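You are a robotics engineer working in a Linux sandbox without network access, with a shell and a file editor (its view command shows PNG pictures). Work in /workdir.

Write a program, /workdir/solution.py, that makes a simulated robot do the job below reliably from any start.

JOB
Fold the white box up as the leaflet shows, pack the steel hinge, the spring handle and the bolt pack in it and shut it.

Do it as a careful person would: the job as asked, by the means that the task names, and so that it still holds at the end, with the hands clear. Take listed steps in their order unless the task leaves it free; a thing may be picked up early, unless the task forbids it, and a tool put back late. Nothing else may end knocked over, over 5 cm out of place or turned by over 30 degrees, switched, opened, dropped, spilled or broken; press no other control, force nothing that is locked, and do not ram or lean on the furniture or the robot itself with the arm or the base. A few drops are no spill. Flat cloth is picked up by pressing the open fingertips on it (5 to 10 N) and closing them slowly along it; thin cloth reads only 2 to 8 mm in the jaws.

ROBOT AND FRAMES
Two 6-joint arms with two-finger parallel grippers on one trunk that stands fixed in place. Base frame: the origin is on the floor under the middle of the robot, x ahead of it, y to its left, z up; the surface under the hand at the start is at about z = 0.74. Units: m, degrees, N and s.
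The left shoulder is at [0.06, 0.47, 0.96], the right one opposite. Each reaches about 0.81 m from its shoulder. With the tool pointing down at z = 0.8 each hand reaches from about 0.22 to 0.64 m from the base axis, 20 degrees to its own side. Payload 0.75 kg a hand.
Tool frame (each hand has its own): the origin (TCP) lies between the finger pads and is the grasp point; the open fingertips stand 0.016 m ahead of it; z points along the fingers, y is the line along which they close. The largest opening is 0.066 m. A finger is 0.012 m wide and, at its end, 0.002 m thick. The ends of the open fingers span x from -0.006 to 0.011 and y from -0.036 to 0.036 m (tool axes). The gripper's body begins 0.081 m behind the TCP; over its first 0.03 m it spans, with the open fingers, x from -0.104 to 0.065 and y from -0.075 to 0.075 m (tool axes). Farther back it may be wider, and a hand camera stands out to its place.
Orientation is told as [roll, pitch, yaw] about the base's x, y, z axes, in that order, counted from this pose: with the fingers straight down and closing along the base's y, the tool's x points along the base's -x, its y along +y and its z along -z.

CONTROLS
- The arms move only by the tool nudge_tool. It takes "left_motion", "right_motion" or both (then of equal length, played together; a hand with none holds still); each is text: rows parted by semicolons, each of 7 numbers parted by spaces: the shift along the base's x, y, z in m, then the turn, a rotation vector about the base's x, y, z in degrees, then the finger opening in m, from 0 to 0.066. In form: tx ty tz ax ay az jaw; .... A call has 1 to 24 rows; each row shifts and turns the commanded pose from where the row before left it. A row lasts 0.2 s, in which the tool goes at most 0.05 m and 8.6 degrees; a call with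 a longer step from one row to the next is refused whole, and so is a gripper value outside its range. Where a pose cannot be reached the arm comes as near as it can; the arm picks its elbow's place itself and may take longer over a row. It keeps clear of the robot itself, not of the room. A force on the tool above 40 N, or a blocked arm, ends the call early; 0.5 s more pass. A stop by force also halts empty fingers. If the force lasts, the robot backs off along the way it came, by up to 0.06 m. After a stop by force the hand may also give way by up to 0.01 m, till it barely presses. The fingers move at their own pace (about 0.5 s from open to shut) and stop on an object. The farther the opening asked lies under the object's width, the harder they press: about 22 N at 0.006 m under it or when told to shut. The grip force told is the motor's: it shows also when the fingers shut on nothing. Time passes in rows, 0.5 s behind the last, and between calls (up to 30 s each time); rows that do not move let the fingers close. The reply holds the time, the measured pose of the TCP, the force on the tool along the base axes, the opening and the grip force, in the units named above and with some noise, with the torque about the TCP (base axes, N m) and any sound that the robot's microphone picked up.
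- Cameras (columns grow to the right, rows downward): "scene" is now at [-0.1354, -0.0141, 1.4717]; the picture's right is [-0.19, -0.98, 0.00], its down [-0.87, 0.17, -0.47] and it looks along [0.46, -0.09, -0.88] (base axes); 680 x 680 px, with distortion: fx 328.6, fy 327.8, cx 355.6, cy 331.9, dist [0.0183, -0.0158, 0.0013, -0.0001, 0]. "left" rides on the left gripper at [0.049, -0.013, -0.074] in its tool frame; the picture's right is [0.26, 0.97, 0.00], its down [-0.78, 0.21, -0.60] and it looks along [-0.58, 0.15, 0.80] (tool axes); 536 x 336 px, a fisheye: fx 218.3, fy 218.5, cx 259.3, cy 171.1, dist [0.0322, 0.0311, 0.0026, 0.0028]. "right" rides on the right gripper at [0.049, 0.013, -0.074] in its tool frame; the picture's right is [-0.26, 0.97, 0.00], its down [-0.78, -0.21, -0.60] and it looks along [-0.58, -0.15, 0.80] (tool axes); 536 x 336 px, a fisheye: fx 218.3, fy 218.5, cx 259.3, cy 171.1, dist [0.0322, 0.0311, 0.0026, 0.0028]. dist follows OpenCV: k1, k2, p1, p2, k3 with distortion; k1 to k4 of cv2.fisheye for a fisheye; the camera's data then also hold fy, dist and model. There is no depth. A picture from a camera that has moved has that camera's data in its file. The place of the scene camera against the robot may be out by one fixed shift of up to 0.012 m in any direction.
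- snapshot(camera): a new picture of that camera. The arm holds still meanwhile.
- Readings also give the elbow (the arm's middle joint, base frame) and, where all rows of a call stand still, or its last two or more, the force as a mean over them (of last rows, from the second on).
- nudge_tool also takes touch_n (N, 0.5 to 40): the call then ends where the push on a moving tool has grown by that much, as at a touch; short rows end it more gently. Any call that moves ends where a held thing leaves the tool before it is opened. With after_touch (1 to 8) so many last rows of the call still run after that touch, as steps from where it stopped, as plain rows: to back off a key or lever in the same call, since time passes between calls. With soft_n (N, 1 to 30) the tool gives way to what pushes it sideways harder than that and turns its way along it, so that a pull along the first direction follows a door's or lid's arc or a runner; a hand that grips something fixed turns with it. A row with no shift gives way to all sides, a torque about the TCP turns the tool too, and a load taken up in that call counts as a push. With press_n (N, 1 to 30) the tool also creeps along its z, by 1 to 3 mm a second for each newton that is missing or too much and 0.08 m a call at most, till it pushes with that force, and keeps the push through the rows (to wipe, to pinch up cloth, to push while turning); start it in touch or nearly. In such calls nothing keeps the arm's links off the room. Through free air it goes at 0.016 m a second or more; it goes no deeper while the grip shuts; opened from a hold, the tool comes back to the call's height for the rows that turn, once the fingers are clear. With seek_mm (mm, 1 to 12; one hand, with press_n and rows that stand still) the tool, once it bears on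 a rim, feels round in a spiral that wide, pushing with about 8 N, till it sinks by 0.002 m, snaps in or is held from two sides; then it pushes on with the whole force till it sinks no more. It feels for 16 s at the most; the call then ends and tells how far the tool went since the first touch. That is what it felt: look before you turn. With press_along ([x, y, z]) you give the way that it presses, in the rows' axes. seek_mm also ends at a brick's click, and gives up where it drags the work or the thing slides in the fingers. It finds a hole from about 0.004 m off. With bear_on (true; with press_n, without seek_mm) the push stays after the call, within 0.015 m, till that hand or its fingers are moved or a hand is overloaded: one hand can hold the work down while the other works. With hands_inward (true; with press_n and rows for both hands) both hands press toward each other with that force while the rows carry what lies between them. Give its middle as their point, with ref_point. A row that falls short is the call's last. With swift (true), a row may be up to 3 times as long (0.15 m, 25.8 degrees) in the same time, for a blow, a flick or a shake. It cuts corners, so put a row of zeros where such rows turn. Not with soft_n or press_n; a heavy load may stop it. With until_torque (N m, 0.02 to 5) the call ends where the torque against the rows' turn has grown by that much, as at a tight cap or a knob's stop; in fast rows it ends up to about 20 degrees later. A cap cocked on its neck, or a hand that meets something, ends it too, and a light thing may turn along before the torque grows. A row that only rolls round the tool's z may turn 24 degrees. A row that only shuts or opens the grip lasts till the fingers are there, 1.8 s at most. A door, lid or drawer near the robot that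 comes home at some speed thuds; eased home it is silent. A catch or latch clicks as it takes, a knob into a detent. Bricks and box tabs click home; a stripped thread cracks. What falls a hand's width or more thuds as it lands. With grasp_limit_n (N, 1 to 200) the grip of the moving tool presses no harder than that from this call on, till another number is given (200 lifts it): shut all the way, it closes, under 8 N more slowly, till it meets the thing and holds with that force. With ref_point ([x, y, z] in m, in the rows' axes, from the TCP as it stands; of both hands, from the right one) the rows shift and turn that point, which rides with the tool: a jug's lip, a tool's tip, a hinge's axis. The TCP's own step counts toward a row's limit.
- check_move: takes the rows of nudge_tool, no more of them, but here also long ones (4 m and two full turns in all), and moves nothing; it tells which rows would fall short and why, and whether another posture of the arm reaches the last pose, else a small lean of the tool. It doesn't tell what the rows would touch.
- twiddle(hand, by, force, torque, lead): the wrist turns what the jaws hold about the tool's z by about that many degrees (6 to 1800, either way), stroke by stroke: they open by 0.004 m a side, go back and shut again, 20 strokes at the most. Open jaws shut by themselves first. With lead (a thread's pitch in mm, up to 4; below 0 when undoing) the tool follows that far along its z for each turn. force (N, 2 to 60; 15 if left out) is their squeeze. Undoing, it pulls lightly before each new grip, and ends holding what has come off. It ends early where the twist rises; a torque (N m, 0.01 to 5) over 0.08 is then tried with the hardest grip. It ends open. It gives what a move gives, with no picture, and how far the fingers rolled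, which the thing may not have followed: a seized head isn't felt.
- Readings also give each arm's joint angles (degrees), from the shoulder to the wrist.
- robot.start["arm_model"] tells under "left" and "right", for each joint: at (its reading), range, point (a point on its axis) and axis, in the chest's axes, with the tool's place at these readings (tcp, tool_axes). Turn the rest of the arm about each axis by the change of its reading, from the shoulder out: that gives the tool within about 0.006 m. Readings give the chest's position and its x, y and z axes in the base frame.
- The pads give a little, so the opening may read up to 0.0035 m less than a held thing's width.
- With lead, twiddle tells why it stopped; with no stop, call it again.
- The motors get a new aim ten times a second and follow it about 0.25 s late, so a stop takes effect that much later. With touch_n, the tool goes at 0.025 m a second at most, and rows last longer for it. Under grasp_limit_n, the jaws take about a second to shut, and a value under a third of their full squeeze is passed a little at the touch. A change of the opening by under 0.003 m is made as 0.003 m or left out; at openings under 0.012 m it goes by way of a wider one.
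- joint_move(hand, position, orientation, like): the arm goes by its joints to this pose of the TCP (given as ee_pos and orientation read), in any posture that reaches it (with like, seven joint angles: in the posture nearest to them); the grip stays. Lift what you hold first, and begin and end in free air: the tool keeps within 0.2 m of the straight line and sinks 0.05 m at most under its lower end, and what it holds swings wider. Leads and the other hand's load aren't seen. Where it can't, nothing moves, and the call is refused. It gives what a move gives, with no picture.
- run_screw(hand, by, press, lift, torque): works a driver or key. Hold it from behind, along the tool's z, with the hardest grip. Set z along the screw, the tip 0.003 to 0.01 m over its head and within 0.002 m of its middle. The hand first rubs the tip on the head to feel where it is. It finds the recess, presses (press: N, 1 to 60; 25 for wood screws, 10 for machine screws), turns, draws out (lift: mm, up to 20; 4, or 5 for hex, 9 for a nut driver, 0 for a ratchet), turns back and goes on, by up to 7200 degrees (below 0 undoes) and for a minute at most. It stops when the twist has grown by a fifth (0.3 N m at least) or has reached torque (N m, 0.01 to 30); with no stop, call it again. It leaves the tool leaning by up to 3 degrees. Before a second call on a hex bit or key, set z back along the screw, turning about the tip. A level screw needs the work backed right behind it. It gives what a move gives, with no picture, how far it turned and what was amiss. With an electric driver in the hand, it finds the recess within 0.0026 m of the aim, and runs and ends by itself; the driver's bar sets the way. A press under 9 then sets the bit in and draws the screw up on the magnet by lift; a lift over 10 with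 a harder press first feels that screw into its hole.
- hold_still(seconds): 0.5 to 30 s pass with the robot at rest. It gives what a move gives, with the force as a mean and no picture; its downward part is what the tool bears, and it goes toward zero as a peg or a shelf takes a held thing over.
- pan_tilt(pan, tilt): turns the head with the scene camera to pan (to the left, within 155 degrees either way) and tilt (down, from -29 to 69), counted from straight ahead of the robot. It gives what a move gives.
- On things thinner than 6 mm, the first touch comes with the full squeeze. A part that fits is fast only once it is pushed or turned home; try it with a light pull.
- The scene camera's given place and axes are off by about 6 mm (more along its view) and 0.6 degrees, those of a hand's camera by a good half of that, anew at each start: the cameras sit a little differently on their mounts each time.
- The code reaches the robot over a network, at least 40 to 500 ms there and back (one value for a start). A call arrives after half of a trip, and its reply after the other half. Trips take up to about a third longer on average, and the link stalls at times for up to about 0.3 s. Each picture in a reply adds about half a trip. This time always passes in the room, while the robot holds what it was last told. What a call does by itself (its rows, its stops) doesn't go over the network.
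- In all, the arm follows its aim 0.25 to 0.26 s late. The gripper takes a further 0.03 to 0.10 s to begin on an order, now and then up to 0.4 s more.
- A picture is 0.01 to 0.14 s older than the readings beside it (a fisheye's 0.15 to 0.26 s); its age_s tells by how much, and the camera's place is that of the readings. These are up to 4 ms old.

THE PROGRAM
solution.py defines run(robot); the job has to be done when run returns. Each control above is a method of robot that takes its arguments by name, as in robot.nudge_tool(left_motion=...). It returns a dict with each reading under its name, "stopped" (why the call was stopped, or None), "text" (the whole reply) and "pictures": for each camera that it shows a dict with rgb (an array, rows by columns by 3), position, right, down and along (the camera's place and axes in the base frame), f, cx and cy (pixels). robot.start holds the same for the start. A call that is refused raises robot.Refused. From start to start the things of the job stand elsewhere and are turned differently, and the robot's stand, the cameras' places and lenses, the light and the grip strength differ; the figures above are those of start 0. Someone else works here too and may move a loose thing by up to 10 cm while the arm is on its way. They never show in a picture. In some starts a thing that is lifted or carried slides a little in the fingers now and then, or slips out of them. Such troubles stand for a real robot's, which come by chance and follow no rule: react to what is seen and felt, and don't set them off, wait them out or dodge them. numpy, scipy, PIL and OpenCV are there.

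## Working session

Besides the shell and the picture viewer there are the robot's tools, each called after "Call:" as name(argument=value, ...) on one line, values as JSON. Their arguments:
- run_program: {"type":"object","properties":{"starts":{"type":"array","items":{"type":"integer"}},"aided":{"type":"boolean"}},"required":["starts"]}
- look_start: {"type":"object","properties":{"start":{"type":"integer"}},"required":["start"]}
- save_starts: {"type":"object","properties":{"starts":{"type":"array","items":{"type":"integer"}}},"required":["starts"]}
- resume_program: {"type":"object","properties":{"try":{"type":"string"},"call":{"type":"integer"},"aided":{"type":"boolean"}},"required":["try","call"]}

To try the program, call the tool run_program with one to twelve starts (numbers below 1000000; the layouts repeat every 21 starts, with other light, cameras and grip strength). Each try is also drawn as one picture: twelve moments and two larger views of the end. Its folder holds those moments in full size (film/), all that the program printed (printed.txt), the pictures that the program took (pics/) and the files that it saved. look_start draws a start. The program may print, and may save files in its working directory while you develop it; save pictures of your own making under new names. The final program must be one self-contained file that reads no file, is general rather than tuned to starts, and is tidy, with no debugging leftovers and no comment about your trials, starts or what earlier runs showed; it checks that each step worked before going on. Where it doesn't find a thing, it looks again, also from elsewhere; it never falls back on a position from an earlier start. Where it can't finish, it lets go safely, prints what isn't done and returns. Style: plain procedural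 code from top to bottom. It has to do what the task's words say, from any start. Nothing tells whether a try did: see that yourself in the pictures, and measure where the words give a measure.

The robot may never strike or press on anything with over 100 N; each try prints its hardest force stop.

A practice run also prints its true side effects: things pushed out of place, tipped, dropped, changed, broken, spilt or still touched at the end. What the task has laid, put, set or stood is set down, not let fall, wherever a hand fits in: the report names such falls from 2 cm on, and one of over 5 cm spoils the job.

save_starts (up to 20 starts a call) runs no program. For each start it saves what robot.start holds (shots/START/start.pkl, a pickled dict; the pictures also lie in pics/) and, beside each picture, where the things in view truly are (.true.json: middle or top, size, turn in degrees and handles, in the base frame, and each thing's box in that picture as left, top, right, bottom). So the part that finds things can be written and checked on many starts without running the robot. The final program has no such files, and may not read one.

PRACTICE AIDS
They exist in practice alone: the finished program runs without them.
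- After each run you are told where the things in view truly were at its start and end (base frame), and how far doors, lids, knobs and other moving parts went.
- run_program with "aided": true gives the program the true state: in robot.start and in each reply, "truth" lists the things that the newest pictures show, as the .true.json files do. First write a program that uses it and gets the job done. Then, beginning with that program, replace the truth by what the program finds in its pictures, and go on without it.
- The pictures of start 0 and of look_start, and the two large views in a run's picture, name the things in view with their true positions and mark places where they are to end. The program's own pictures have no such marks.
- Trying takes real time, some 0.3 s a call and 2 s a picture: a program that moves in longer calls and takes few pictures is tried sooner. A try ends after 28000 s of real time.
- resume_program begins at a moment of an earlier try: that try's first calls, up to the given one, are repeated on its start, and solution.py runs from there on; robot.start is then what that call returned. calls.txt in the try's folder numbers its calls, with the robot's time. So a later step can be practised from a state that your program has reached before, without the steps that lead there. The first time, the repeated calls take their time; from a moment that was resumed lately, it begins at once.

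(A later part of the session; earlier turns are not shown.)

Call:
run_program(starts=[26,51,76,98,120,142,164,187,209,111,133], aided=true)

```text
start 26: the program ran to its end; ended at 888 s after 436 calls; force stops 0; side effects: none; picture: runs/072_start26/film.png
truly, at the start (base frame, m): white box middle [0.398, -0.147, 0.742], turned 136.0 degrees; steel hinge middle [0.549, 0.127, 0.749], turned -122.0 degrees; white box inside top [0.397, -0.148, 0.743], turned 136.0 degrees; spring handle middle [0.584, 0.012, 0.752], turned -151.0 degrees; bolt pack middle [0.63, -0.174, 0.75], turned -111.0 degrees; white box back wall middle [0.322, -0.225, 0.741], turned to 0.0 degrees (shut 90.0, open 0.0); white box left back ear middle [0.404, -0.303, 0.741], turned to 0.0 degrees (shut 90.0, open 0.0); white box left side middle [0.479, -0.226, 0.742], turned to 0.0 degrees (shut 90.0, open 0.0); white box right front ear middle [0.392, 0.009, 0.742], turned to -0.0 degrees (shut 90.0, open 0.0); white box right back ear middle [0.242, -0.145, 0.741], turned to 0.0 degrees (shut 90.0, open 0.0); white box lid middle [0.251, -0.298, 0.741], turned to 0.0 degrees (shut 90.0, open 0.0); white box right side middle [0.317, -0.068, 0.742], turned to -0.0 degrees (shut 90.0, open 0.0); white box left lid wing middle [0.322, -0.372, 0.741], turned to 0.0 degrees (shut 90.0, open 0.0); white box front wall middle [0.474, -0.07, 0.742], turned to -0.0 degrees (shut 90.0, open 0.0); white box right lid wing middle [0.175, -0.229, 0.741], turned to 0.0 degrees (shut 90.0, open 0.0); white box left front ear middle [0.554, -0.149, 0.742], turned to -0.0 degrees (shut 90.0, open 0.0)
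truly, at the end (base frame, m): white box middle [0.402, 0.027, 0.741], turned 166.0 degrees; steel hinge middle [0.44, 0.043, 0.752], turned -104.0 degrees; white box inside top [0.402, 0.025, 0.743], turned 166.0 degrees; spring handle middle [0.389, -0.009, 0.755], turned -14.0 degrees; leaflet middle [0.504, -0.495, 0.873], turned -136.0 degrees; white box wall top middle [0.421, 0.103, 0.795], turned to 84.7 degrees (shut 90.0, open 0.0); white box front wall middle [0.422, 0.107, 0.768], turned to 89.5 degrees (shut 90.0, open 0.0); white box inner wall middle [0.42, 0.1, 0.769], turned to 94.5 degrees (shut 90.0, open 0.0); white box right lid wing middle [0.321, 0.046, 0.774], turned to 88.0 degrees (shut 90.0, open 0.0); white box right side middle [0.318, 0.048, 0.768], turned to 89.9 degrees (shut 90.0, open 0.0); white box lid middle [0.401, 0.023, 0.794], turned to 89.7 degrees (shut 90.0, open 0.0); white box left lid wing middle [0.482, 0.006, 0.774], turned to 87.9 degrees (shut 90.0, open 0.0); white box left side middle [0.486, 0.006, 0.768], turned to 89.2 degrees (shut 90.0, open 0.0); white box back wall middle [0.382, -0.052, 0.768], turned to 90.4 degrees (shut 90.0, open 0.0); white box left back ear middle [0.439, -0.063, 0.768], turned to 90.0 degrees (shut 90.0, open 0.0)
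truly, parts that move: white box back wall turns from 90 (shut) to 0 (open) degrees: 0 at the start, -1.1 to 90.5 on the way, 90.4 at the end; white box left back ear turns from 90 (shut) to 0 (open) degrees: 0 at the start, -7.3 to 149 on the way, 90 at the end; white box left side turns from 90 (shut) to 0 (open) degrees: 0 at the start, 0 to 138.2 on the way, 89.2 at the end; white box right front ear turns from 90 (shut) to 0 (open) degrees: -0 at the start, -10.5 to 139 on the way, 89.6 at the end; white box right back ear turns from 90 (shut) to 0 (open) degrees: 0 at the start, -10.5 to 152.9 on the way, 90 at the end; white box lid turns from 90 (shut) to 0 (open) degrees: 0 at the start, -0.6 to 89.7 on the way, 89.7 at the end; white box right side turns from 90 (shut) to 0 (open) degrees: -0 at the start, -6.8 to 139.7 on the way, 89.9 at the end; white box left lid wing turns from 90 (shut) to 0 (open) degrees: 0 at the start, 0 to 111.5 on the way, 87.9 at the end
end 436 s303 n265 a76 RS90 LS89 RF90 LF90 RB90 LB90 FW90 WT85 IW94 BW90 LID90 LW88 RW88 FL95 click, click

start 51: the program ran to its end; ended at 948 s after 478 calls; force stops 0; side effects: none; picture: runs/072_start51/film.png
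truly, at the start (base frame, m): white box middle [0.313, -0.263, 0.741], turned 102.0 degrees; steel hinge middle [0.38, 0.017, 0.749], turned -171.0 degrees; white box inside top [0.311, -0.264, 0.743], turned 102.0 degrees; spring handle middle [0.527, 0.024, 0.752], turned -106.0 degrees; bolt pack middle [0.591, -0.184, 0.75], turned -148.0 degrees; white box right side middle [0.289, -0.153, 0.741], turned to -0.0 degrees (shut 90.0, open 0.0); white box right front ear middle [0.395, -0.131, 0.741], turned to -0.0 degrees (shut 90.0, open 0.0); white box right back ear middle [0.184, -0.175, 0.741], turned to 0.0 degrees (shut 90.0, open 0.0); white box left side middle [0.336, -0.374, 0.741], turned to -0.0 degrees (shut 90.0, open 0.0); white box left front ear middle [0.441, -0.352, 0.741], turned to -0.0 degrees (shut 90.0, open 0.0); white box front wall middle [0.419, -0.241, 0.741], turned to -0.0 degrees (shut 90.0, open 0.0); white box wall top middle [0.448, -0.235, 0.741], turned to -0.0 degrees (shut 90.0, open 0.0); white box inner wall middle [0.477, -0.229, 0.741], turned to -0.0 degrees (shut 90.0, open 0.0); leaflet middle [0.511, -0.546, 0.873], turned -132.0 degrees; white box left back ear middle [0.23, -0.396, 0.741], turned to 0.0 degrees (shut 90.0, open 0.0); white box back wall middle [0.207, -0.286, 0.741], turned to -0.0 degrees (shut 90.0, open 0.0)
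truly, at the end (base frame, m): white box middle [0.414, 0.029, 0.741], turned 163.0 degrees; steel hinge middle [0.446, 0.028, 0.752], turned 74.0 degrees; bolt pack middle [0.39, 0.053, 0.753], turned -107.0 degrees; leaflet middle [0.511, -0.546, 0.873], turned -132.0 degrees; white box wall top middle [0.437, 0.104, 0.795], turned to 83.7 degrees (shut 90.0, open 0.0); white box front wall middle [0.438, 0.107, 0.768], turned to 89.5 degrees (shut 90.0, open 0.0); white box inner wall middle [0.436, 0.1, 0.769], turned to 95.4 degrees (shut 90.0, open 0.0); white box right lid wing middle [0.334, 0.051, 0.774], turned to 87.9 degrees (shut 90.0, open 0.0); white box right side middle [0.331, 0.054, 0.768], turned to 89.2 degrees (shut 90.0, open 0.0); white box lid middle [0.412, 0.023, 0.794], turned to 90.5 degrees (shut 90.0, open 0.0); white box back wall middle [0.389, -0.05, 0.768], turned to 89.5 degrees (shut 90.0, open 0.0); white box left side middle [0.497, 0.003, 0.768], turned to 89.2 degrees (shut 90.0, open 0.0)
truly, parts that move: white box right side turns from 90 (shut) to 0 (open) degrees: -0 at the start, -1.6 to 139.6 on the way, 89.2 at the end; white box right front ear turns from 90 (shut) to 0 (open) degrees: -0 at the start, -10.1 to 138.7 on the way, 89.6 at the end; white box right back ear turns from 90 (shut) to 0 (open) degrees: 0 at the start, -10.1 to 153.3 on the way, 90.1 at the end; white box left side turns from 90 (shut) to 0 (open) degrees: -0 at the start, -0 to 138.2 on the way, 89.2 at the end; white box left front ear turns from 90 (shut) to 0 (open) degrees: -0 at the start, -7.4 to 144.7 on the way, 89.6 at the end; white box front wall turns from 90 (shut) to 0 (open) degrees: -0 at the start, -0 to 90.6 on the way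, 89.5 at the end; white box wall top turns from 90 (shut) to 0 (open) degrees: -0 at the start, -0 to 103.9 on the way, 83.7 at the end; white box inner wall turns from 90 (shut) to 0 (open) degrees: -0 at the start, -0 to 110.5 on the way, 95.4 at the end
   !! 286 ['stopped in row 4 (left hand): the held thing left the tool; the commanded pose is now the measured one']
   !! 386 ['stopped in row 15 (left hand): the held thing left the tool; the commanded pose is now the measured one']
end 478 s313 n272 a73 RS89 LS89 RF90 LF90 RB90 LB90 FW90 WT84 IW95 BW90 LID90 LW88 RW88 FL94 click, click

start 76: the program ran to its end; ended at 244 s after 185 calls; force stops 0; side effects: none; picture: runs/072_start76/film.png
truly, at the start (base frame, m): white box middle [0.306, -0.181, 0.741], turned 146.0 degrees; steel hinge middle [0.471, 0.1, 0.749], turned -127.0 degrees; white box inside top [0.306, -0.183, 0.743], turned 146.0 degrees; spring handle middle [0.54, -0.042, 0.752], turned -137.0 degrees; bolt pack middle [0.58, -0.179, 0.75], turned -117.0 degrees; white box right front ear middle [0.272, -0.029, 0.741], turned to -0.0 degrees (shut 90.0, open 0.0); white box back wall middle [0.246, -0.271, 0.741], turned to -0.0 degrees (shut 90.0, open 0.0); white box front wall middle [0.367, -0.091, 0.741], turned to -0.0 degrees (shut 90.0, open 0.0); white box right side middle [0.212, -0.118, 0.741], turned to -0.0 degrees (shut 90.0, open 0.0); white box left side middle [0.4, -0.244, 0.741], turned to -0.0 degrees (shut 90.0, open 0.0); white box inner wall middle [0.4, -0.042, 0.741], turned to -0.0 degrees (shut 90.0, open 0.0); white box wall top middle [0.383, -0.067, 0.741], turned to -0.0 degrees (shut 90.0, open 0.0); white box right back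 ear middle [0.153, -0.208, 0.741], turned to 0.0 degrees (shut 90.0, open 0.0); white box left back ear middle [0.34, -0.334, 0.741], turned to 0.0 degrees (shut 90.0, open 0.0); white box left front ear middle [0.46, -0.155, 0.741], turned to -0.0 degrees (shut 90.0, open 0.0); white box lid middle [0.189, -0.357, 0.741], turned to 0.0 degrees (shut 90.0, open 0.0)
truly, at the end (base frame, m): white box middle [0.306, -0.181, 0.741], turned 146.0 degrees; steel hinge middle [0.471, 0.1, 0.749], turned -127.0 degrees; white box inside top [0.306, -0.183, 0.743], turned 146.0 degrees; spring handle middle [0.54, -0.042, 0.752], turned -137.0 degrees; bolt pack middle [0.58, -0.179, 0.75], turned -117.0 degrees; white box left lid wing middle [0.272, -0.417, 0.741], turned to 0.0 degrees (shut 90.0, open 0.0); white box left back ear middle [0.34, -0.334, 0.741], turned to 0.0 degrees (shut 90.0, open 0.0); white box lid middle [0.189, -0.357, 0.741], turned to 0.0 degrees (shut 90.0, open 0.0); white box back wall middle [0.246, -0.271, 0.741], turned to -0.0 degrees (shut 90.0, open 0.0); white box lid flap middle [0.134, -0.439, 0.741], turned to 0.0 degrees (shut 90.0, open 0.0); white box left side middle [0.4, -0.244, 0.741], turned to -0.0 degrees (shut 90.0, open 0.0); white box right back ear middle [0.153, -0.208, 0.741], turned to 0.0 degrees (shut 90.0, open 0.0); leaflet middle [0.605, -0.413, 0.873], turned -136.0 degrees; white box right side middle [0.212, -0.118, 0.741], turned to -0.0 degrees (shut 90.0, open 0.0); white box left front ear middle [0.46, -0.155, 0.741], turned to -0.0 degrees (shut 90.0, open 0.0); white box front wall middle [0.367, -0.091, 0.741], turned to -0.0 degrees (shut 90.0, open 0.0)
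truly, parts that move: white box right front ear turns from 90 (shut) to 0 (open) degrees: -0 at the start, -0 to -0 on the way, -0 at the end; white box back wall turns from 90 (shut) to 0 (open) degrees: -0 at the start, -0 to -0 on the way, -0 at the end; white box front wall turns from 90 (shut) to 0 (open) degrees: -0 at the start, -0 to -0 on the way, -0 at the end; white box right side turns from 90 (shut) to 0 (open) degrees: -0 at the start, -0 to -0 on the way, -0 at the end; white box left side turns from 90 (shut) to 0 (open) degrees: -0 at the start, -0 to -0 on the way, -0 at the end; white box inner wall turns from 90 (shut) to 0 (open) degrees: -0 at the start, -0 to -0 on the way, -0 at the end; white box wall top turns from 90 (shut) to 0 (open) degrees: -0 at the start, -0 to -0 on the way, -0 at the end; white box right back ear turns from 90 (shut) to 0 (open) degrees: 0 at the start, 0 to 0 on the way, 0 at the end
It did not yet work to first_survey.
It did not yet work to first_survey.
It did not yet work to first_survey.
FAILED first_survey
end 185 s88 n344 a56

start 98: the program ran to its end; ended at 1054 s after 560 calls; force stops 0; side effects: kit hinge was dropped, not set down; steel hinge was let fall 7 cm into its place; picture: runs/072_start98/film.png
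truly, at the start (base frame, m): white box middle [0.318, -0.22, 0.741], turned 118.0 degrees; steel hinge middle [0.472, 0.09, 0.749], turned -160.0 degrees; white box inside top [0.317, -0.22, 0.743], turned 118.0 degrees; spring handle middle [0.524, 0.011, 0.752], turned -154.0 degrees; bolt pack middle [0.596, -0.173, 0.75], turned -167.0 degrees; white box left side middle [0.371, -0.319, 0.741], turned to -0.0 degrees (shut 90.0, open 0.0); white box left front ear middle [0.466, -0.269, 0.741], turned to -0.0 degrees (shut 90.0, open 0.0); white box left back ear middle [0.276, -0.37, 0.741], turned to 0.0 degrees (shut 90.0, open 0.0); leaflet middle [0.525, -0.53, 0.873], turned -138.0 degrees; white box front wall middle [0.414, -0.169, 0.741], turned to -0.0 degrees (shut 90.0, open 0.0); white box right front ear middle [0.36, -0.069, 0.741], turned to -0.0 degrees (shut 90.0, open 0.0); white box wall top middle [0.44, -0.155, 0.741], turned to -0.0 degrees (shut 90.0, open 0.0); white box back wall middle [0.222, -0.27, 0.741], turned to -0.0 degrees (shut 90.0, open 0.0); white box inner wall middle [0.466, -0.141, 0.741], turned to -0.0 degrees (shut 90.0, open 0.0); white box right side middle [0.265, -0.12, 0.741], turned to -0.0 degrees (shut 90.0, open 0.0); white box left lid wing middle [0.177, -0.411, 0.741], turned to 0.0 degrees (shut 90.0, open 0.0)
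truly, at the end (base frame, m): white box middle [0.385, 0.007, 0.741], turned 168.0 degrees; steel hinge middle [0.436, 0.026, 0.752], turned 83.0 degrees; white box inside top [0.385, 0.006, 0.743], turned 168.0 degrees; spring handle middle [0.376, -0.03, 0.755], turned -10.0 degrees; bolt pack middle [0.407, 0.024, 0.76], turned -98.0 degrees; white box lid flap middle [0.33, -0.252, 0.86], turned to 53.6 degrees (shut 90.0, open 0.0); white box lid middle [0.344, -0.186, 0.799], turned to 10.0 degrees (shut 90.0, open 0.0); white box right lid wing middle [0.255, -0.161, 0.816], turned to 58.9 degrees (shut 90.0, open 0.0); white box left lid wing middle [0.436, -0.199, 0.816], turned to 60.8 degrees (shut 90.0, open 0.0); white box right front ear middle [0.345, 0.096, 0.768], turned to 89.6 degrees (shut 90.0, open 0.0); leaflet middle [0.525, -0.53, 0.873], turned -138.0 degrees; white box wall top middle [0.401, 0.084, 0.795], turned to 83.4 degrees (shut 90.0, open 0.0); white box front wall middle [0.402, 0.087, 0.768], turned to 89.5 degrees (shut 90.0, open 0.0); white box inner wall middle [0.4, 0.08, 0.769], turned to 95.7 degrees (shut 90.0, open 0.0); white box right side middle [0.3, 0.025, 0.768], turned to 89.3 degrees (shut 90.0, open 0.0); white box back wall middle [0.363, -0.097, 0.751], turned to 20.5 degrees (shut 90.0, open 0.0)
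truly, parts that move: white box left side turns from 90 (shut) to 0 (open) degrees: -0 at the start, -0 to 137.8 on the way, 88.8 at the end; white box left front ear turns from 90 (shut) to 0 (open) degrees: -0 at the start, -6.5 to 145.1 on the way, 89.9 at the end; white box left back ear turns from 90 (shut) to 0 (open) degrees: 0 at the start, -6.5 to 150.6 on the way, 89.2 at the end; white box front wall turns from 90 (shut) to 0 (open) degrees: -0 at the start, -0 to 90.6 on the way, 89.5 at the end; white box right front ear turns from 90 (shut) to 0 (open) degrees: -0 at the start, -10.9 to 138.2 on the way, 89.6 at the end; white box wall top turns from 90 (shut) to 0 (open) degrees: -0 at the start, -0 to 100.9 on the way, 83.4 at the end; white box back wall turns from 90 (shut) to 0 (open) degrees: -0 at the start, -0.8 to 42.6 on the way, 20.5 at the end; white box inner wall turns from 90 (shut) to 0 (open) degrees: -0 at the start, -0 to 100.6 on the way, 95.7 at the end
   !! 63 ['stopped in row 1 (left hand): the held thing left the tool; the commanded pose is now the measured one']
   !! 81 ['stopped in row 4 (left hand): the held thing left the tool; the commanded pose is now the measured one']
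   !! 400 ['stopped in row 1 (left hand): the held thing left the tool; the commanded pose is now the measured one']
Trouble while trying to pack: the bolt pack was not found
Trouble while trying to pack: the bolt pack was not found
Trouble while trying to pack: the bolt pack was not found
FAILED pack
end 560 s277 n267 a78 RS89 LS89 RF90 LF90 RB90 LB89 FW90 WT83 IW96 BW20 LID10 LW61 RW59 FL54 click, click

start 120: the program ran to its end; ended at 1102 s after 521 calls; force stops 0; side effects: none; picture: runs/072_start120/film.png
truly, at the start (base frame, m): white box middle [0.365, -0.189, 0.741], turned 171.0 degrees; steel hinge middle [0.476, 0.032, 0.749], turned -109.0 degrees; white box inside top [0.365, -0.191, 0.743], turned 171.0 degrees; spring handle middle [0.551, -0.003, 0.752], turned -130.0 degrees; bolt pack middle [0.621, -0.157, 0.75], turned -126.0 degrees; white box left back ear middle [0.461, -0.313, 0.741], turned to 0.0 degrees (shut 90.0, open 0.0); white box back wall middle [0.349, -0.296, 0.741], turned to -0.0 degrees (shut 90.0, open 0.0); white box left lid wing middle [0.434, -0.417, 0.741], turned to 0.0 degrees (shut 90.0, open 0.0); white box lid middle [0.333, -0.398, 0.741], turned to 0.0 degrees (shut 90.0, open 0.0); leaflet middle [0.511, -0.545, 0.873], turned -130.0 degrees; white box left side middle [0.477, -0.207, 0.741], turned to -0.0 degrees (shut 90.0, open 0.0); white box right front ear middle [0.27, -0.066, 0.741], turned to -0.0 degrees (shut 90.0, open 0.0); white box right back ear middle [0.237, -0.278, 0.741], turned to 0.0 degrees (shut 90.0, open 0.0); white box inner wall middle [0.391, -0.024, 0.741], turned to -0.0 degrees (shut 90.0, open 0.0); white box right lid wing middle [0.231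, -0.386, 0.741], turned to 0.0 degrees (shut 90.0, open 0.0); white box lid flap middle [0.318, -0.495, 0.741], turned to 0.0 degrees (shut 90.0, open 0.0)
truly, at the end (base frame, m): white box middle [0.395, 0.077, 0.741], turned 164.0 degrees; steel hinge middle [0.433, 0.092, 0.752], turned -105.0 degrees; white box lid flap middle [0.42, 0.165, 0.8], turned to -5.5 degrees (shut 90.0, open 0.0); white box wall top middle [0.416, 0.152, 0.795], turned to 86.3 degrees (shut 90.0, open 0.0); white box front wall middle [0.417, 0.156, 0.768], turned to 89.5 degrees (shut 90.0, open 0.0); white box inner wall middle [0.415, 0.149, 0.769], turned to 92.9 degrees (shut 90.0, open 0.0); white box right lid wing middle [0.314, 0.096, 0.776], turned to 87.9 degrees (shut 90.0, open 0.0); white box right side middle [0.311, 0.1, 0.768], turned to 89.3 degrees (shut 90.0, open 0.0); leaflet middle [0.511, -0.545, 0.873], turned -130.0 degrees; white box lid middle [0.393, 0.07, 0.796], turned to 91.2 degrees (shut 90.0, open 0.0); white box left side middle [0.478, 0.053, 0.768], turned to 89.8 degrees (shut 90.0, open 0.0); white box back wall middle [0.372, -0.003, 0.768], turned to 87.8 degrees (shut 90.0, open 0.0)
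truly, parts that move: white box left back ear turns from 90 (shut) to 0 (open) degrees: 0 at the start, -5.7 to 149.8 on the way, 89.5 at the end; white box back wall turns from 90 (shut) to 0 (open) degrees: -0 at the start, -0.7 to 90.5 on the way, 87.8 at the end; white box left lid wing turns from 90 (shut) to 0 (open) degrees: 0 at the start, -0.5 to 113.2 on the way, 88 at the end; white box lid turns from 90 (shut) to 0 (open) degrees: 0 at the start, -0.6 to 92.2 on the way, 91.2 at the end; white box left side turns from 90 (shut) to 0 (open) degrees: -0 at the start, -0 to 137.4 on the way, 89.8 at the end; white box right front ear turns from 90 (shut) to 0 (open) degrees: -0 at the start, -12.3 to 139.2 on the way, 89.6 at the end; white box right back ear turns from 90 (shut) to 0 (open) degrees: 0 at the start, -12.3 to 150.9 on the way, 89.4 at the end; white box inner wall turns from 90 (shut) to 0 (open) degrees: -0 at the start, -0 to 107.4 on the way, 92.9 at the end
It did not yet work to crease_wings.
It did not yet work to crease_wings.
355 look s 0,-1,1 BW~44 LID~4 RW~60 LW~40(BAD) | s279 n273 a74 RS89 LS90 RF90 LF90 RB90 LB89 FW90 WT84 IW96 BW40 LID11 LW60 RW60 FL-13
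It did not yet work to tuck_flap.
It did not yet work to tuck_flap.
It did not yet work to tuck_flap.
FAILED tuck_flap
end 521 s334 n225 a74 RS89 LS90 RF90 LF90 RB89 LB90 FW90 WT86 IW93 BW88 LID91 LW88 RW88 FL-6 click, click

start 142: the program ran to its end; ended at 1027 s after 440 calls; force stops 0; side effects: none; picture: runs/072_start142/film.png
truly, at the start (base frame, m): white box middle [0.364, -0.175, 0.741], turned 151.0 degrees; steel hinge middle [0.519, 0.118, 0.749], turned -107.0 degrees; white box inside top [0.363, -0.177, 0.743], turned 151.0 degrees; spring handle middle [0.594, 0.061, 0.752], turned -119.0 degrees; bolt pack middle [0.602, -0.201, 0.75], turned -149.0 degrees; white box back wall middle [0.312, -0.27, 0.741], turned to -0.0 degrees (shut 90.0, open 0.0); white box left side middle [0.463, -0.23, 0.741], turned to -0.0 degrees (shut 90.0, open 0.0); white box left back ear middle [0.411, -0.324, 0.741], turned to 0.0 degrees (shut 90.0, open 0.0); white box right side middle [0.264, -0.121, 0.741], turned to -0.0 degrees (shut 90.0, open 0.0); white box front wall middle [0.415, -0.08, 0.741], turned to -0.0 degrees (shut 90.0, open 0.0); white box right back ear middle [0.213, -0.216, 0.741], turned to 0.0 degrees (shut 90.0, open 0.0); white box left front ear middle [0.514, -0.135, 0.741], turned to -0.0 degrees (shut 90.0, open 0.0); white box wall top middle [0.43, -0.054, 0.741], turned to -0.0 degrees (shut 90.0, open 0.0); white box lid middle [0.262, -0.361, 0.741], turned to 0.0 degrees (shut 90.0, open 0.0); white box right front ear middle [0.316, -0.027, 0.741], turned to -0.0 degrees (shut 90.0, open 0.0); white box left lid wing middle [0.351, -0.413, 0.741], turned to 0.0 degrees (shut 90.0, open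 0.0)
truly, at the end (base frame, m): white box middle [0.402, 0.015, 0.741], turned 163.0 degrees; steel hinge middle [0.442, 0.029, 0.752], turned -107.0 degrees; bolt pack middle [0.379, 0.041, 0.753], turned -107.0 degrees; white box wall top middle [0.425, 0.09, 0.795], turned to 82.8 degrees (shut 90.0, open 0.0); white box front wall middle [0.426, 0.093, 0.768], turned to 89.5 degrees (shut 90.0, open 0.0); white box inner wall middle [0.424, 0.087, 0.769], turned to 96.3 degrees (shut 90.0, open 0.0); white box right lid wing middle [0.323, 0.037, 0.775], turned to 87.9 degrees (shut 90.0, open 0.0); white box right side middle [0.319, 0.04, 0.768], turned to 89.2 degrees (shut 90.0, open 0.0); white box lid middle [0.401, 0.01, 0.795], turned to 90.0 degrees (shut 90.0, open 0.0); leaflet middle [0.641, -0.374, 0.873], turned -134.0 degrees; white box back wall middle [0.379, -0.063, 0.768], turned to 89.2 degrees (shut 90.0, open 0.0); white box left side middle [0.486, -0.01, 0.768], turned to 89.2 degrees (shut 90.0, open 0.0)
truly, parts that move: white box back wall turns from 90 (shut) to 0 (open) degrees: -0 at the start, -0.7 to 90.5 on the way, 89.2 at the end; white box left side turns from 90 (shut) to 0 (open) degrees: -0 at the start, -0 to 137.5 on the way, 89.2 at the end; white box left back ear turns from 90 (shut) to 0 (open) degrees: 0 at the start, -5.8 to 150.3 on the way, 89.6 at the end; white box right side turns from 90 (shut) to 0 (open) degrees: -0 at the start, -5.4 to 139.4 on the way, 89.2 at the end; white box front wall turns from 90 (shut) to 0 (open) degrees: -0 at the start, -0 to 90.6 on the way, 89.5 at the end; white box right back ear turns from 90 (shut) to 0 (open) degrees: 0 at the start, -9.7 to 151.6 on the way,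 90.1 at the end; white box left front ear turns from 90 (shut) to 0 (open) degrees: -0 at the start, -5.8 to 147.4 on the way, 89.6 at the end; white box wall top turns from 90 (shut) to 0 (open) degrees: -0 at the start, -0 to 103.1 on the way, 82.8 at the end
end 440 s295 n274 a73 RS89 LS89 RF90 LF90 RB90 LB90 FW90 WT83 IW96 BW89 LID90 LW87 RW88 FL94 click, click

start 164: the program ran to its end; ended at 946 s after 469 calls; force stops 0; side effects: none; picture: runs/072_start164/film.png
truly, at the start (base frame, m): white box middle [0.395, -0.26, 0.741], turned 108.0 degrees; steel hinge middle [0.455, 0.042, 0.749], turned -127.0 degrees; white box inside top [0.393, -0.26, 0.743], turned 108.0 degrees; spring handle middle [0.555, 0.004, 0.752], turned -116.0 degrees; bolt pack middle [0.621, -0.114, 0.75], turned -130.0 degrees; white box back wall middle [0.292, -0.294, 0.741], turned to -0.0 degrees (shut 90.0, open 0.0); white box right side middle [0.36, -0.152, 0.741], turned to -0.0 degrees (shut 90.0, open 0.0); white box right back ear middle [0.258, -0.186, 0.741], turned to 0.0 degrees (shut 90.0, open 0.0); white box left side middle [0.43, -0.367, 0.741], turned to -0.0 degrees (shut 90.0, open 0.0); white box left back ear middle [0.328, -0.401, 0.741], turned to 0.0 degrees (shut 90.0, open 0.0); white box front wall middle [0.498, -0.226, 0.741], turned to -0.0 degrees (shut 90.0, open 0.0); white box lid middle [0.194, -0.326, 0.741], turned to 0.0 degrees (shut 90.0, open 0.0); white box right front ear middle [0.462, -0.119, 0.741], turned to -0.0 degrees (shut 90.0, open 0.0); white box right lid wing middle [0.159, -0.229, 0.741], turned to 0.0 degrees (shut 90.0, open 0.0); white box wall top middle [0.526, -0.217, 0.741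], turned to -0.0 degrees (shut 90.0, open 0.0); white box left front ear middle [0.532, -0.334, 0.741], turned to -0.0 degrees (shut 90.0, open 0.0)
truly, at the end (base frame, m): white box middle [0.407, 0.025, 0.741], turned 167.0 degrees; steel hinge middle [0.445, 0.043, 0.752], turned -102.0 degrees; spring handle middle [0.404, -0.008, 0.755], turned -12.0 degrees; white box right front ear middle [0.368, 0.114, 0.768], turned to 89.6 degrees (shut 90.0, open 0.0); white box wall top middle [0.424, 0.102, 0.795], turned to 83.7 degrees (shut 90.0, open 0.0); white box front wall middle [0.425, 0.105, 0.768], turned to 89.5 degrees (shut 90.0, open 0.0); white box inner wall middle [0.423, 0.098, 0.769], turned to 95.5 degrees (shut 90.0, open 0.0); white box right lid wing middle [0.326, 0.041, 0.774], turned to 87.9 degrees (shut 90.0, open 0.0); white box right side middle [0.322, 0.044, 0.768], turned to 89.2 degrees (shut 90.0, open 0.0); leaflet middle [0.597, -0.469, 0.873], turned -141.0 degrees; white box lid middle [0.406, 0.02, 0.794], turned to 90.7 degrees (shut 90.0, open 0.0); white box left side middle [0.491, 0.006, 0.768], turned to 89.2 degrees (shut 90.0, open 0.0); white box back wall middle [0.389, -0.055, 0.768], turned to 89.5 degrees (shut 90.0, open 0.0); white box left back ear middle [0.446, -0.064, 0.768], turned to 90.1 degrees (shut 90.0, open 0.0)
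truly, parts that move: white box back wall turns from 90 (shut) to 0 (open) degrees: -0 at the start, -0.8 to 90.5 on the way, 89.5 at the end; white box right side turns from 90 (shut) to 0 (open) degrees: -0 at the start, -1.3 to 141 on the way, 89.2 at the end; white box right back ear turns from 90 (shut) to 0 (open) degrees: 0 at the start, -13.1 to 151.6 on the way, 90 at the end; white box left side turns from 90 (shut) to 0 (open) degrees: -0 at the start, -0 to 137.4 on the way, 89.2 at the end; white box left back ear turns from 90 (shut) to 0 (open) degrees: 0 at the start, -5.8 to 150 on the way, 90.1 at the end; white box front wall turns from 90 (shut) to 0 (open) degrees: -0 at the start, -0 to 90.6 on the way, 89.5 at the end; white box lid turns from 90 (shut) to 0 (open) degrees: 0 at the start, -0.6 to 90.7 on the way, 90.7 at the end; white box right front ear turns from 90 (shut) to 0 (open) degrees: -0 at the start, -13.1 to 136.8 on the way, 89.6 at the end
end 469 s305 n270 a77 RS89 LS89 RF90 LF90 RB90 LB90 FW90 WT84 IW96 BW90 LID91 LW87 RW88 FL93 click, click

start 187: the program ran to its end; ended at 903 s after 462 calls; force stops 0; side effects: none; picture: runs/072_start187/film.png
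truly, at the start (base frame, m): white box middle [0.409, -0.227, 0.741], turned 124.0 degrees; steel hinge middle [0.4, 0.058, 0.749], turned -146.0 degrees; white box inside top [0.407, -0.228, 0.743], turned 124.0 degrees; spring handle middle [0.502, -0.016, 0.752], turned -120.0 degrees; bolt pack middle [0.586, -0.038, 0.75], turned -92.0 degrees; white box back wall middle [0.318, -0.287, 0.741], turned to -0.0 degrees (shut 90.0, open 0.0); white box left back ear middle [0.381, -0.381, 0.741], turned to 0.0 degrees (shut 90.0, open 0.0); white box lid middle [0.232, -0.344, 0.741], turned to 0.0 degrees (shut 90.0, open 0.0); white box right back ear middle [0.256, -0.193, 0.741], turned to 0.0 degrees (shut 90.0, open 0.0); white box left side middle [0.471, -0.322, 0.741], turned to -0.0 degrees (shut 90.0, open 0.0); white box right side middle [0.346, -0.133, 0.741], turned to -0.0 degrees (shut 90.0, open 0.0); white box left lid wing middle [0.286, -0.431, 0.741], turned to 0.0 degrees (shut 90.0, open 0.0); white box right lid wing middle [0.173, -0.261, 0.741], turned to 0.0 degrees (shut 90.0, open 0.0); leaflet middle [0.483, -0.544, 0.873], turned -144.0 degrees; white box front wall middle [0.499, -0.168, 0.741], turned to -0.0 degrees (shut 90.0, open 0.0); white box right front ear middle [0.436, -0.074, 0.741], turned to -0.0 degrees (shut 90.0, open 0.0)
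truly, at the end (base frame, m): white box middle [0.406, 0.026, 0.741], turned 166.0 degrees; steel hinge middle [0.446, 0.042, 0.752], turned 76.0 degrees; leaflet middle [0.483, -0.544, 0.873], turned -144.0 degrees; white box right front ear middle [0.369, 0.115, 0.768], turned to 89.6 degrees (shut 90.0, open 0.0); white box wall top middle [0.425, 0.102, 0.795], turned to 82.0 degrees (shut 90.0, open 0.0); white box front wall middle [0.426, 0.105, 0.768], turned to 89.5 degrees (shut 90.0, open 0.0); white box inner wall middle [0.424, 0.098, 0.769], turned to 97.2 degrees (shut 90.0, open 0.0); white box right lid wing middle [0.325, 0.044, 0.774], turned to 87.9 degrees (shut 90.0, open 0.0); white box right side middle [0.322, 0.046, 0.768], turned to 89.2 degrees (shut 90.0, open 0.0); white box lid middle [0.405, 0.021, 0.794], turned to 90.3 degrees (shut 90.0, open 0.0); white box left side middle [0.49, 0.005, 0.768], turned to 89.2 degrees (shut 90.0, open 0.0); white box back wall middle [0.387, -0.054, 0.768], turned to 89.8 degrees (shut 90.0, open 0.0)
truly, parts that move: white box back wall turns from 90 (shut) to 0 (open) degrees: -0 at the start, -1.8 to 90.5 on the way, 89.8 at the end; white box left back ear turns from 90 (shut) to 0 (open) degrees: 0 at the start, -6.1 to 152.5 on the way, 90.3 at the end; white box lid turns from 90 (shut) to 0 (open) degrees: 0 at the start, -0.8 to 90.3 on the way, 90.3 at the end; white box right back ear turns from 90 (shut) to 0 (open) degrees: 0 at the start, -11.5 to 151 on the way, 89.7 at the end; white box left side turns from 90 (shut) to 0 (open) degrees: -0 at the start, -0 to 137.6 on the way, 89.2 at the end; white box right side turns from 90 (shut) to 0 (open) degrees: -0 at the start,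 -0.2 to 140.2 on the way, 89.2 at the end; white box left lid wing turns from 90 (shut) to 0 (open) degrees: 0 at the start, -0.3 to 111.1 on the way, 86.6 at the end; white box right lid wing turns from 90 (shut) to 0 (open) degrees: 0 at the start, -0.6 to 117.8 on the way, 87.9 at the end
end 462 s305 n269 a76 RS89 LS89 RF90 LF90 RB90 LB90 FW90 WT82 IW97 BW90 LID90 LW87 RW88 FL94 click, click

start 209: the program ran to its end; ended at 1007 s after 481 calls; force stops 0; side effects: none; picture: runs/072_start209/film.png
truly, at the start (base frame, m): white box middle [0.342, -0.239, 0.741], turned 101.0 degrees; steel hinge middle [0.485, 0.053, 0.749], turned -150.0 degrees; white box inside top [0.341, -0.239, 0.743], turned 101.0 degrees; spring handle middle [0.516, -0.016, 0.752], turned -124.0 degrees; bolt pack middle [0.573, -0.068, 0.75], turned -119.0 degrees; white box left side middle [0.364, -0.35, 0.741], turned to -0.0 degrees (shut 90.0, open 0.0); white box left front ear middle [0.47, -0.328, 0.741], turned to -0.0 degrees (shut 90.0, open 0.0); white box front wall middle [0.449, -0.217, 0.741], turned to -0.0 degrees (shut 90.0, open 0.0); white box wall top middle [0.478, -0.212, 0.741], turned to -0.0 degrees (shut 90.0, open 0.0); leaflet middle [0.518, -0.528, 0.873], turned -145.0 degrees; white box left back ear middle [0.259, -0.37, 0.741], turned to 0.0 degrees (shut 90.0, open 0.0); white box inner wall middle [0.507, -0.206, 0.741], turned to -0.0 degrees (shut 90.0, open 0.0); white box back wall middle [0.236, -0.26, 0.741], turned to -0.0 degrees (shut 90.0, open 0.0); white box right front ear middle [0.426, -0.107, 0.741], turned to -0.0 degrees (shut 90.0, open 0.0); white box right side middle [0.32, -0.128, 0.741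], turned to -0.0 degrees (shut 90.0, open 0.0); white box right back ear middle [0.215, -0.149, 0.741], turned to 0.0 degrees (shut 90.0, open 0.0)
truly, at the end (base frame, m): white box middle [0.403, 0.019, 0.741], turned 165.0 degrees; steel hinge middle [0.443, 0.034, 0.752], turned 74.0 degrees; white box inside top [0.403, 0.017, 0.743], turned 165.0 degrees; spring handle middle [0.394, -0.016, 0.755], turned -15.0 degrees; white box wall top middle [0.424, 0.095, 0.795], turned to 81.1 degrees (shut 90.0, open 0.0); leaflet middle [0.518, -0.528, 0.873], turned -145.0 degrees; white box front wall middle [0.424, 0.098, 0.768], turned to 89.5 degrees (shut 90.0, open 0.0); white box inner wall middle [0.423, 0.091, 0.769], turned to 98.0 degrees (shut 90.0, open 0.0); white box right side middle [0.319, 0.042, 0.768], turned to 89.3 degrees (shut 90.0, open 0.0); white box right lid wing middle [0.323, 0.038, 0.773], turned to 88.0 degrees (shut 90.0, open 0.0); white box lid middle [0.402, 0.014, 0.793], turned to 91.7 degrees (shut 90.0, open 0.0); white box back wall middle [0.382, -0.06, 0.768], turned to 89.2 degrees (shut 90.0, open 0.0); white box left side middle [0.487, -0.003, 0.768], turned to 89.3 degrees (shut 90.0, open 0.0); white box left back ear middle [0.439, -0.071, 0.768], turned to 90.1 degrees (shut 90.0, open 0.0)
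truly, parts that move: white box left side turns from 90 (shut) to 0 (open) degrees: -0 at the start, -0 to 137.7 on the way, 89.3 at the end; white box left front ear turns from 90 (shut) to 0 (open) degrees: -0 at the start, -6.4 to 144.4 on the way, 89.6 at the end; white box front wall turns from 90 (shut) to 0 (open) degrees: -0 at the start, -0 to 90.6 on the way, 89.5 at the end; white box wall top turns from 90 (shut) to 0 (open) degrees: -0 at the start, -0 to 99.7 on the way, 81.1 at the end; white box left back ear turns from 90 (shut) to 0 (open) degrees: 0 at the start, -6.4 to 150.7 on the way, 90.1 at the end; white box inner wall turns from 90 (shut) to 0 (open) degrees: -0 at the start, -0 to 109.7 on the way, 98 at the end; white box back wall turns from 90 (shut) to 0 (open) degrees: -0 at the start, -0.4 to 90.5 on the way, 89.2 at the end; white box right front ear turns from 90 (shut) to 0 (open) degrees: -0 at the start, -11.1 to 141 on the way, 89.6 at the end
end 481 s298 n272 a75 RS89 LS89 RF90 LF90 RB90 LB90 FW90 WT81 IW98 BW89 LID92 LW86 RW88 FL94 click, click

start 111: the program ran to its end; ended at 1052 s after 436 calls; force stops 0; side effects: none; picture: runs/072_start111/film.png
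truly, at the start (base frame, m): white box middle [0.354, -0.123, 0.741], turned 127.0 degrees; steel hinge middle [0.456, 0.101, 0.749], turned -140.0 degrees; white box inside top [0.352, -0.124, 0.743], turned 127.0 degrees; spring handle middle [0.555, 0.053, 0.752], turned -167.0 degrees; bolt pack middle [0.596, -0.177, 0.75], turned -115.0 degrees; white box left side middle [0.421, -0.214, 0.741], turned to -0.0 degrees (shut 90.0, open 0.0); white box left back ear middle [0.335, -0.278, 0.741], turned to 0.0 degrees (shut 90.0, open 0.0); white box back wall middle [0.267, -0.187, 0.741], turned to -0.0 degrees (shut 90.0, open 0.0); white box right front ear middle [0.373, 0.032, 0.741], turned to -0.0 degrees (shut 90.0, open 0.0); white box left front ear middle [0.507, -0.149, 0.741], turned to -0.0 degrees (shut 90.0, open 0.0); white box front wall middle [0.441, -0.058, 0.741], turned to -0.0 degrees (shut 90.0, open 0.0); white box right side middle [0.286, -0.032, 0.741], turned to -0.0 degrees (shut 90.0, open 0.0); white box left lid wing middle [0.243, -0.333, 0.741], turned to 0.0 degrees (shut 90.0, open 0.0); white box wall top middle [0.465, -0.04, 0.741], turned to -0.0 degrees (shut 90.0, open 0.0); white box lid middle [0.184, -0.249, 0.741], turned to 0.0 degrees (shut 90.0, open 0.0); white box right back ear middle [0.2, -0.096, 0.741], turned to 0.0 degrees (shut 90.0, open 0.0)
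truly, at the end (base frame, m): white box middle [0.411, 0.023, 0.741], turned 166.0 degrees; steel hinge middle [0.45, 0.039, 0.752], turned 76.0 degrees; bolt pack middle [0.388, 0.051, 0.753], turned -104.0 degrees; white box right front ear middle [0.374, 0.113, 0.768], turned to 89.6 degrees (shut 90.0, open 0.0); white box wall top middle [0.429, 0.099, 0.795], turned to 83.8 degrees (shut 90.0, open 0.0); leaflet middle [0.56, -0.476, 0.873], turned -134.0 degrees; white box front wall middle [0.43, 0.102, 0.768], turned to 89.5 degrees (shut 90.0, open 0.0); white box inner wall middle [0.428, 0.096, 0.769], turned to 95.4 degrees (shut 90.0, open 0.0); white box right lid wing middle [0.33, 0.041, 0.774], turned to 87.9 degrees (shut 90.0, open 0.0); white box right side middle [0.326, 0.044, 0.768], turned to 89.2 degrees (shut 90.0, open 0.0); white box lid middle [0.409, 0.018, 0.795], turned to 90.4 degrees (shut 90.0, open 0.0); white box back wall middle [0.391, -0.056, 0.768], turned to 89.4 degrees (shut 90.0, open 0.0); white box left side middle [0.495, 0.002, 0.768], turned to 89.2 degrees (shut 90.0, open 0.0)
truly, parts that move: white box left side turns from 90 (shut) to 0 (open) degrees: -0 at the start, -0 to 137.4 on the way, 89.2 at the end; white box left back ear turns from 90 (shut) to 0 (open) degrees: 0 at the start, -5.6 to 151.5 on the way, 89.6 at the end; white box back wall turns from 90 (shut) to 0 (open) degrees: -0 at the start, -0.9 to 90.5 on the way, 89.4 at the end; white box right front ear turns from 90 (shut) to 0 (open) degrees: -0 at the start, -9.7 to 137.2 on the way, 89.6 at the end; white box left front ear turns from 90 (shut) to 0 (open) degrees: -0 at the start, -5.6 to 147 on the way, 89.6 at the end; white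 box front wall turns from 90 (shut) to 0 (open) degrees: -0 at the start, -0 to 90.5 on the way, 89.5 at the end; white box right side turns from 90 (shut) to 0 (open) degrees: -0 at the start, -5.8 to 139.3 on the way, 89.2 at the end; white box left lid wing turns from 90 (shut) to 0 (open) degrees: 0 at the start, -0.8 to 111.7 on the way, 87.9 at the end
end 436 s307 n274 a76 RS89 LS89 RF90 LF90 RB90 LB90 FW90 WT84 IW95 BW89 LID90 LW88 RW88 FL94 click, click

start 133: the program ran to its end; ended at 910 s after 450 calls; force stops 0; side effects: none; picture: runs/072_start133/film.png
truly, at the start (base frame, m): white box middle [0.355, -0.2, 0.741], turned 151.0 degrees; steel hinge middle [0.473, 0.044, 0.749], turned -139.0 degrees; white box inside top [0.354, -0.202, 0.743], turned 151.0 degrees; spring handle middle [0.558, 0.019, 0.752], turned -135.0 degrees; bolt pack middle [0.608, -0.07, 0.75], turned -155.0 degrees; white box right front ear middle [0.309, -0.052, 0.741], turned to -0.0 degrees (shut 90.0, open 0.0); white box inner wall middle [0.437, -0.054, 0.741], turned to -0.0 degrees (shut 90.0, open 0.0); white box wall top middle [0.422, -0.08, 0.741], turned to -0.0 degrees (shut 90.0, open 0.0); white box front wall middle [0.408, -0.106, 0.741], turned to -0.0 degrees (shut 90.0, open 0.0); white box right side middle [0.256, -0.145, 0.741], turned to -0.0 degrees (shut 90.0, open 0.0); white box right back ear middle [0.204, -0.239, 0.741], turned to 0.0 degrees (shut 90.0, open 0.0); white box back wall middle [0.303, -0.295, 0.741], turned to -0.0 degrees (shut 90.0, open 0.0); white box left side middle [0.454, -0.256, 0.741], turned to -0.0 degrees (shut 90.0, open 0.0); white box left front ear middle [0.506, -0.162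, 0.741], turned to -0.0 degrees (shut 90.0, open 0.0); white box left back ear middle [0.402, -0.349, 0.741], turned to 0.0 degrees (shut 90.0, open 0.0); white box lid middle [0.252, -0.385, 0.741], turned to 0.0 degrees (shut 90.0, open 0.0)
truly, at the end (base frame, m): white box middle [0.4, 0.024, 0.741], turned 164.0 degrees; white box inside top [0.4, 0.022, 0.743], turned 164.0 degrees; bolt pack middle [0.378, 0.053, 0.753], turned -105.0 degrees; white box right front ear middle [0.366, 0.115, 0.768], turned to 89.6 degrees (shut 90.0, open 0.0); white box wall top middle [0.422, 0.099, 0.795], turned to 81.8 degrees (shut 90.0, open 0.0); leaflet middle [0.556, -0.468, 0.873], turned -142.0 degrees; white box front wall middle [0.423, 0.103, 0.768], turned to 89.5 degrees (shut 90.0, open 0.0); white box inner wall middle [0.421, 0.096, 0.769], turned to 97.3 degrees (shut 90.0, open 0.0); white box right lid wing middle [0.32, 0.044, 0.773], turned to 87.9 degrees (shut 90.0, open 0.0); white box right side middle [0.317, 0.048, 0.768], turned to 89.3 degrees (shut 90.0, open 0.0); white box left front ear middle [0.477, 0.084, 0.768], turned to 89.6 degrees (shut 90.0, open 0.0); white box lid middle [0.399, 0.018, 0.794], turned to 91.3 degrees (shut 90.0, open 0.0); white box right back ear middle [0.324, -0.036, 0.768], turned to 89.8 degrees (shut 90.0, open 0.0); white box back wall middle [0.378, -0.055, 0.768], turned to 89.2 degrees (shut 90.0, open 0.0); white box left back ear middle [0.434, -0.067, 0.768], turned to 89.8 degrees (shut 90.0, open 0.0); white box left side middle [0.484, 0.0, 0.768], turned to 89.3 degrees (shut 90.0, open 0.0)
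truly, parts that move: white box right front ear turns from 90 (shut) to 0 (open) degrees: -0 at the start, -11.6 to 137 on the way, 89.6 at the end; white box inner wall turns from 90 (shut) to 0 (open) degrees: -0 at the start, -0 to 110.9 on the way, 97.3 at the end; white box wall top turns from 90 (shut) to 0 (open) degrees: -0 at the start, -0 to 103.3 on the way, 81.8 at the end; white box front wall turns from 90 (shut) to 0 (open) degrees: -0 at the start, -0 to 90.6 on the way, 89.5 at the end; white box right side turns from 90 (shut) to 0 (open) degrees: -0 at the start, -6.2 to 140.2 on the way, 89.3 at the end; white box right back ear turns from 90 (shut) to 0 (open) degrees: 0 at the start, -11.5 to 152.3 on the way, 89.8 at the end; white box back wall turns from 90 (shut) to 0 (open) degrees: -0 at the start, -1.2 to 90.5 on the way, 89.2 at the end; white box left side turns from 90 (shut) to 0 (open) degrees: -0 at the start, -0 to 138 on the way, 89.3 at the end
end 450 s300 n266 a74 RS89 LS89 RF90 LF90 RB90 LB90 FW90 WT82 IW97 BW89 LID91 LW87 RW88 FL94 click, click
```

```bash
cd /workdir/dev; grep '##' ../runs/072_start76/trace.txt | head -30; cat t24.py t25.py tb.py
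```

```text
## == first_survey 2
##  13 look l 0,0,0  | s88 n344 a56 
## It did not yet work to first_survey.
## It did not yet work to first_survey.
## It did not yet work to first_survey.
## FAILED first_survey
## end 185 s88 n344 a56  
exec(open('lg.py').read())
L=load(sys.argv[1]); ims=[]
for e in L[1:11]:
    v,b,tf=enter(e)
    box = seek_box(v, S['box'], 50, 10)
    _, _, matches, share = fit_box(v, box, ALL_PANELS, windows=(14, 8, 4, 2, 2), level=False)
    print(e['n'],e['snap'],S['wood'].get(e['snap']),offset_from(box),'share %.2f n %d'%(share,len(matches[0])))
    if e['snap']!='scene':
        im=v['rgb'][:,:,::-1].copy(); im[v['card']]=im[v['card']]*[0.5,1,0.5]; im[~v['clear']]=[80,0,0]; ims.append(im[:,37:499])
sheet(ims,4)
exec(open('lg.py').read())
_f=fit_box; N=[]
def fit_box(*a,**k):
    r=_f(*a,**k); N.append(r[3]); return r
for run in sorted(glob.glob('/workdir/runs/070_*'))+sorted(glob.glob('/workdir/runs/069_*')):
    L=load(run.split('/')[-1]); R=[]
    for e in (L[:11] if '111' in run else L):
        if e['snap']=='scene' or 'survey' not in e['step']: continue
        v,b,tf=enter(e); N.clear(); m=match_blank(v); R.append('%2.0f%s'%(min(99,100*N[-1]),'' if len(N)==1 else '(%d%s)'%(len(N),'' if m else 'X')))
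    print(run.split('/')[-1],' '.join(R))
import pickle,glob,json,time,sys
exec(open('/workdir/dev/a_kin.py').read()+open('/workdir/dev/b_see.py').read()+open('/workdir/dev/c_job.py').read()+open('/workdir/dev/d_fold.py').read())
np.set_printoptions(precision=2,suppress=True,linewidth=200)
TN={'right side':'near side','left side':'far side','right front ear':'near front ear','left front ear':'far front ear','right back ear':'near back ear','left back ear':'far back ear','front wall':'front wall','wall top':'wall top','inner wall':'inner wall','back wall':'back wall','lid':'lid','left lid wing':'far wing','right lid wing':'near wing','lid flap':'flap'}
def given(p):
    u,_,v=np.linalg.svd([p['right'],p['down'],p['along']]); return u@v,np.array(p['position'],float)
def boot(st):
    S.clear(); S.update(reply=st,errors={'left':np.zeros(16),'right':np.zeros(16),'scene':np.zeros(6)},wood={},parts={},edge=0.191,end=0.62,folds={n:0.0 for n in PANELS},mount={'scene':given(st['pictures']['scene'])})
    for h in HANDS:
        p,R=reading(h); a,e=given(st['pictures'][h]); S['mount'][h]=(a@R,R.T@(e-p))
def shot(s):
    st=pickle.load(open(f'/workdir/shots/{s}/start.pkl','rb')); boot(st)
    return st,{t['name']:t for t in json.load(open(glob.glob(f'/workdir/shots/{s}/pics/*scene.true.json')[0]))['things']}
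def tbox(T): t=T['white box']; return np.array([*t['centre'][:2],TABLE]),wrap(t['yaw']-90)
def overlay(view,box,folds,z=3,size=(180,150),at=None):
    fr=panel_frames(level_frame(box) if np.ndim(box[1])==0 else box,folds); pa,fl,px,no,ba=visible_edges(view,fr,range(15))
    c=project(view,at if at is not None else box[0]+[0,-0.04,0.03])-np.array(size)/2
    im=cv2.warpAffine(view['rgb'][:,:,::-1].copy(),np.array([[z,0,-z*c[0]],[0,z,-z*c[1]]]),(size[0]*z,size[1]*z),flags=cv2.INTER_CUBIC)
    for p,b in zip(px,ba): cv2.circle(im,tuple(np.round((p-c)*z).astype(int).tolist()),1,(255,0,0) if b else (0,0,255),-1)
    return im
def sheet(ims,cols):
    while len(ims)%cols: ims.append(ims[0]*0)
    cv2.imwrite('/workdir/dev/m.png',np.vstack([np.hstack(ims[i:i+cols]) for i in range(0,len(ims),cols)]))
```

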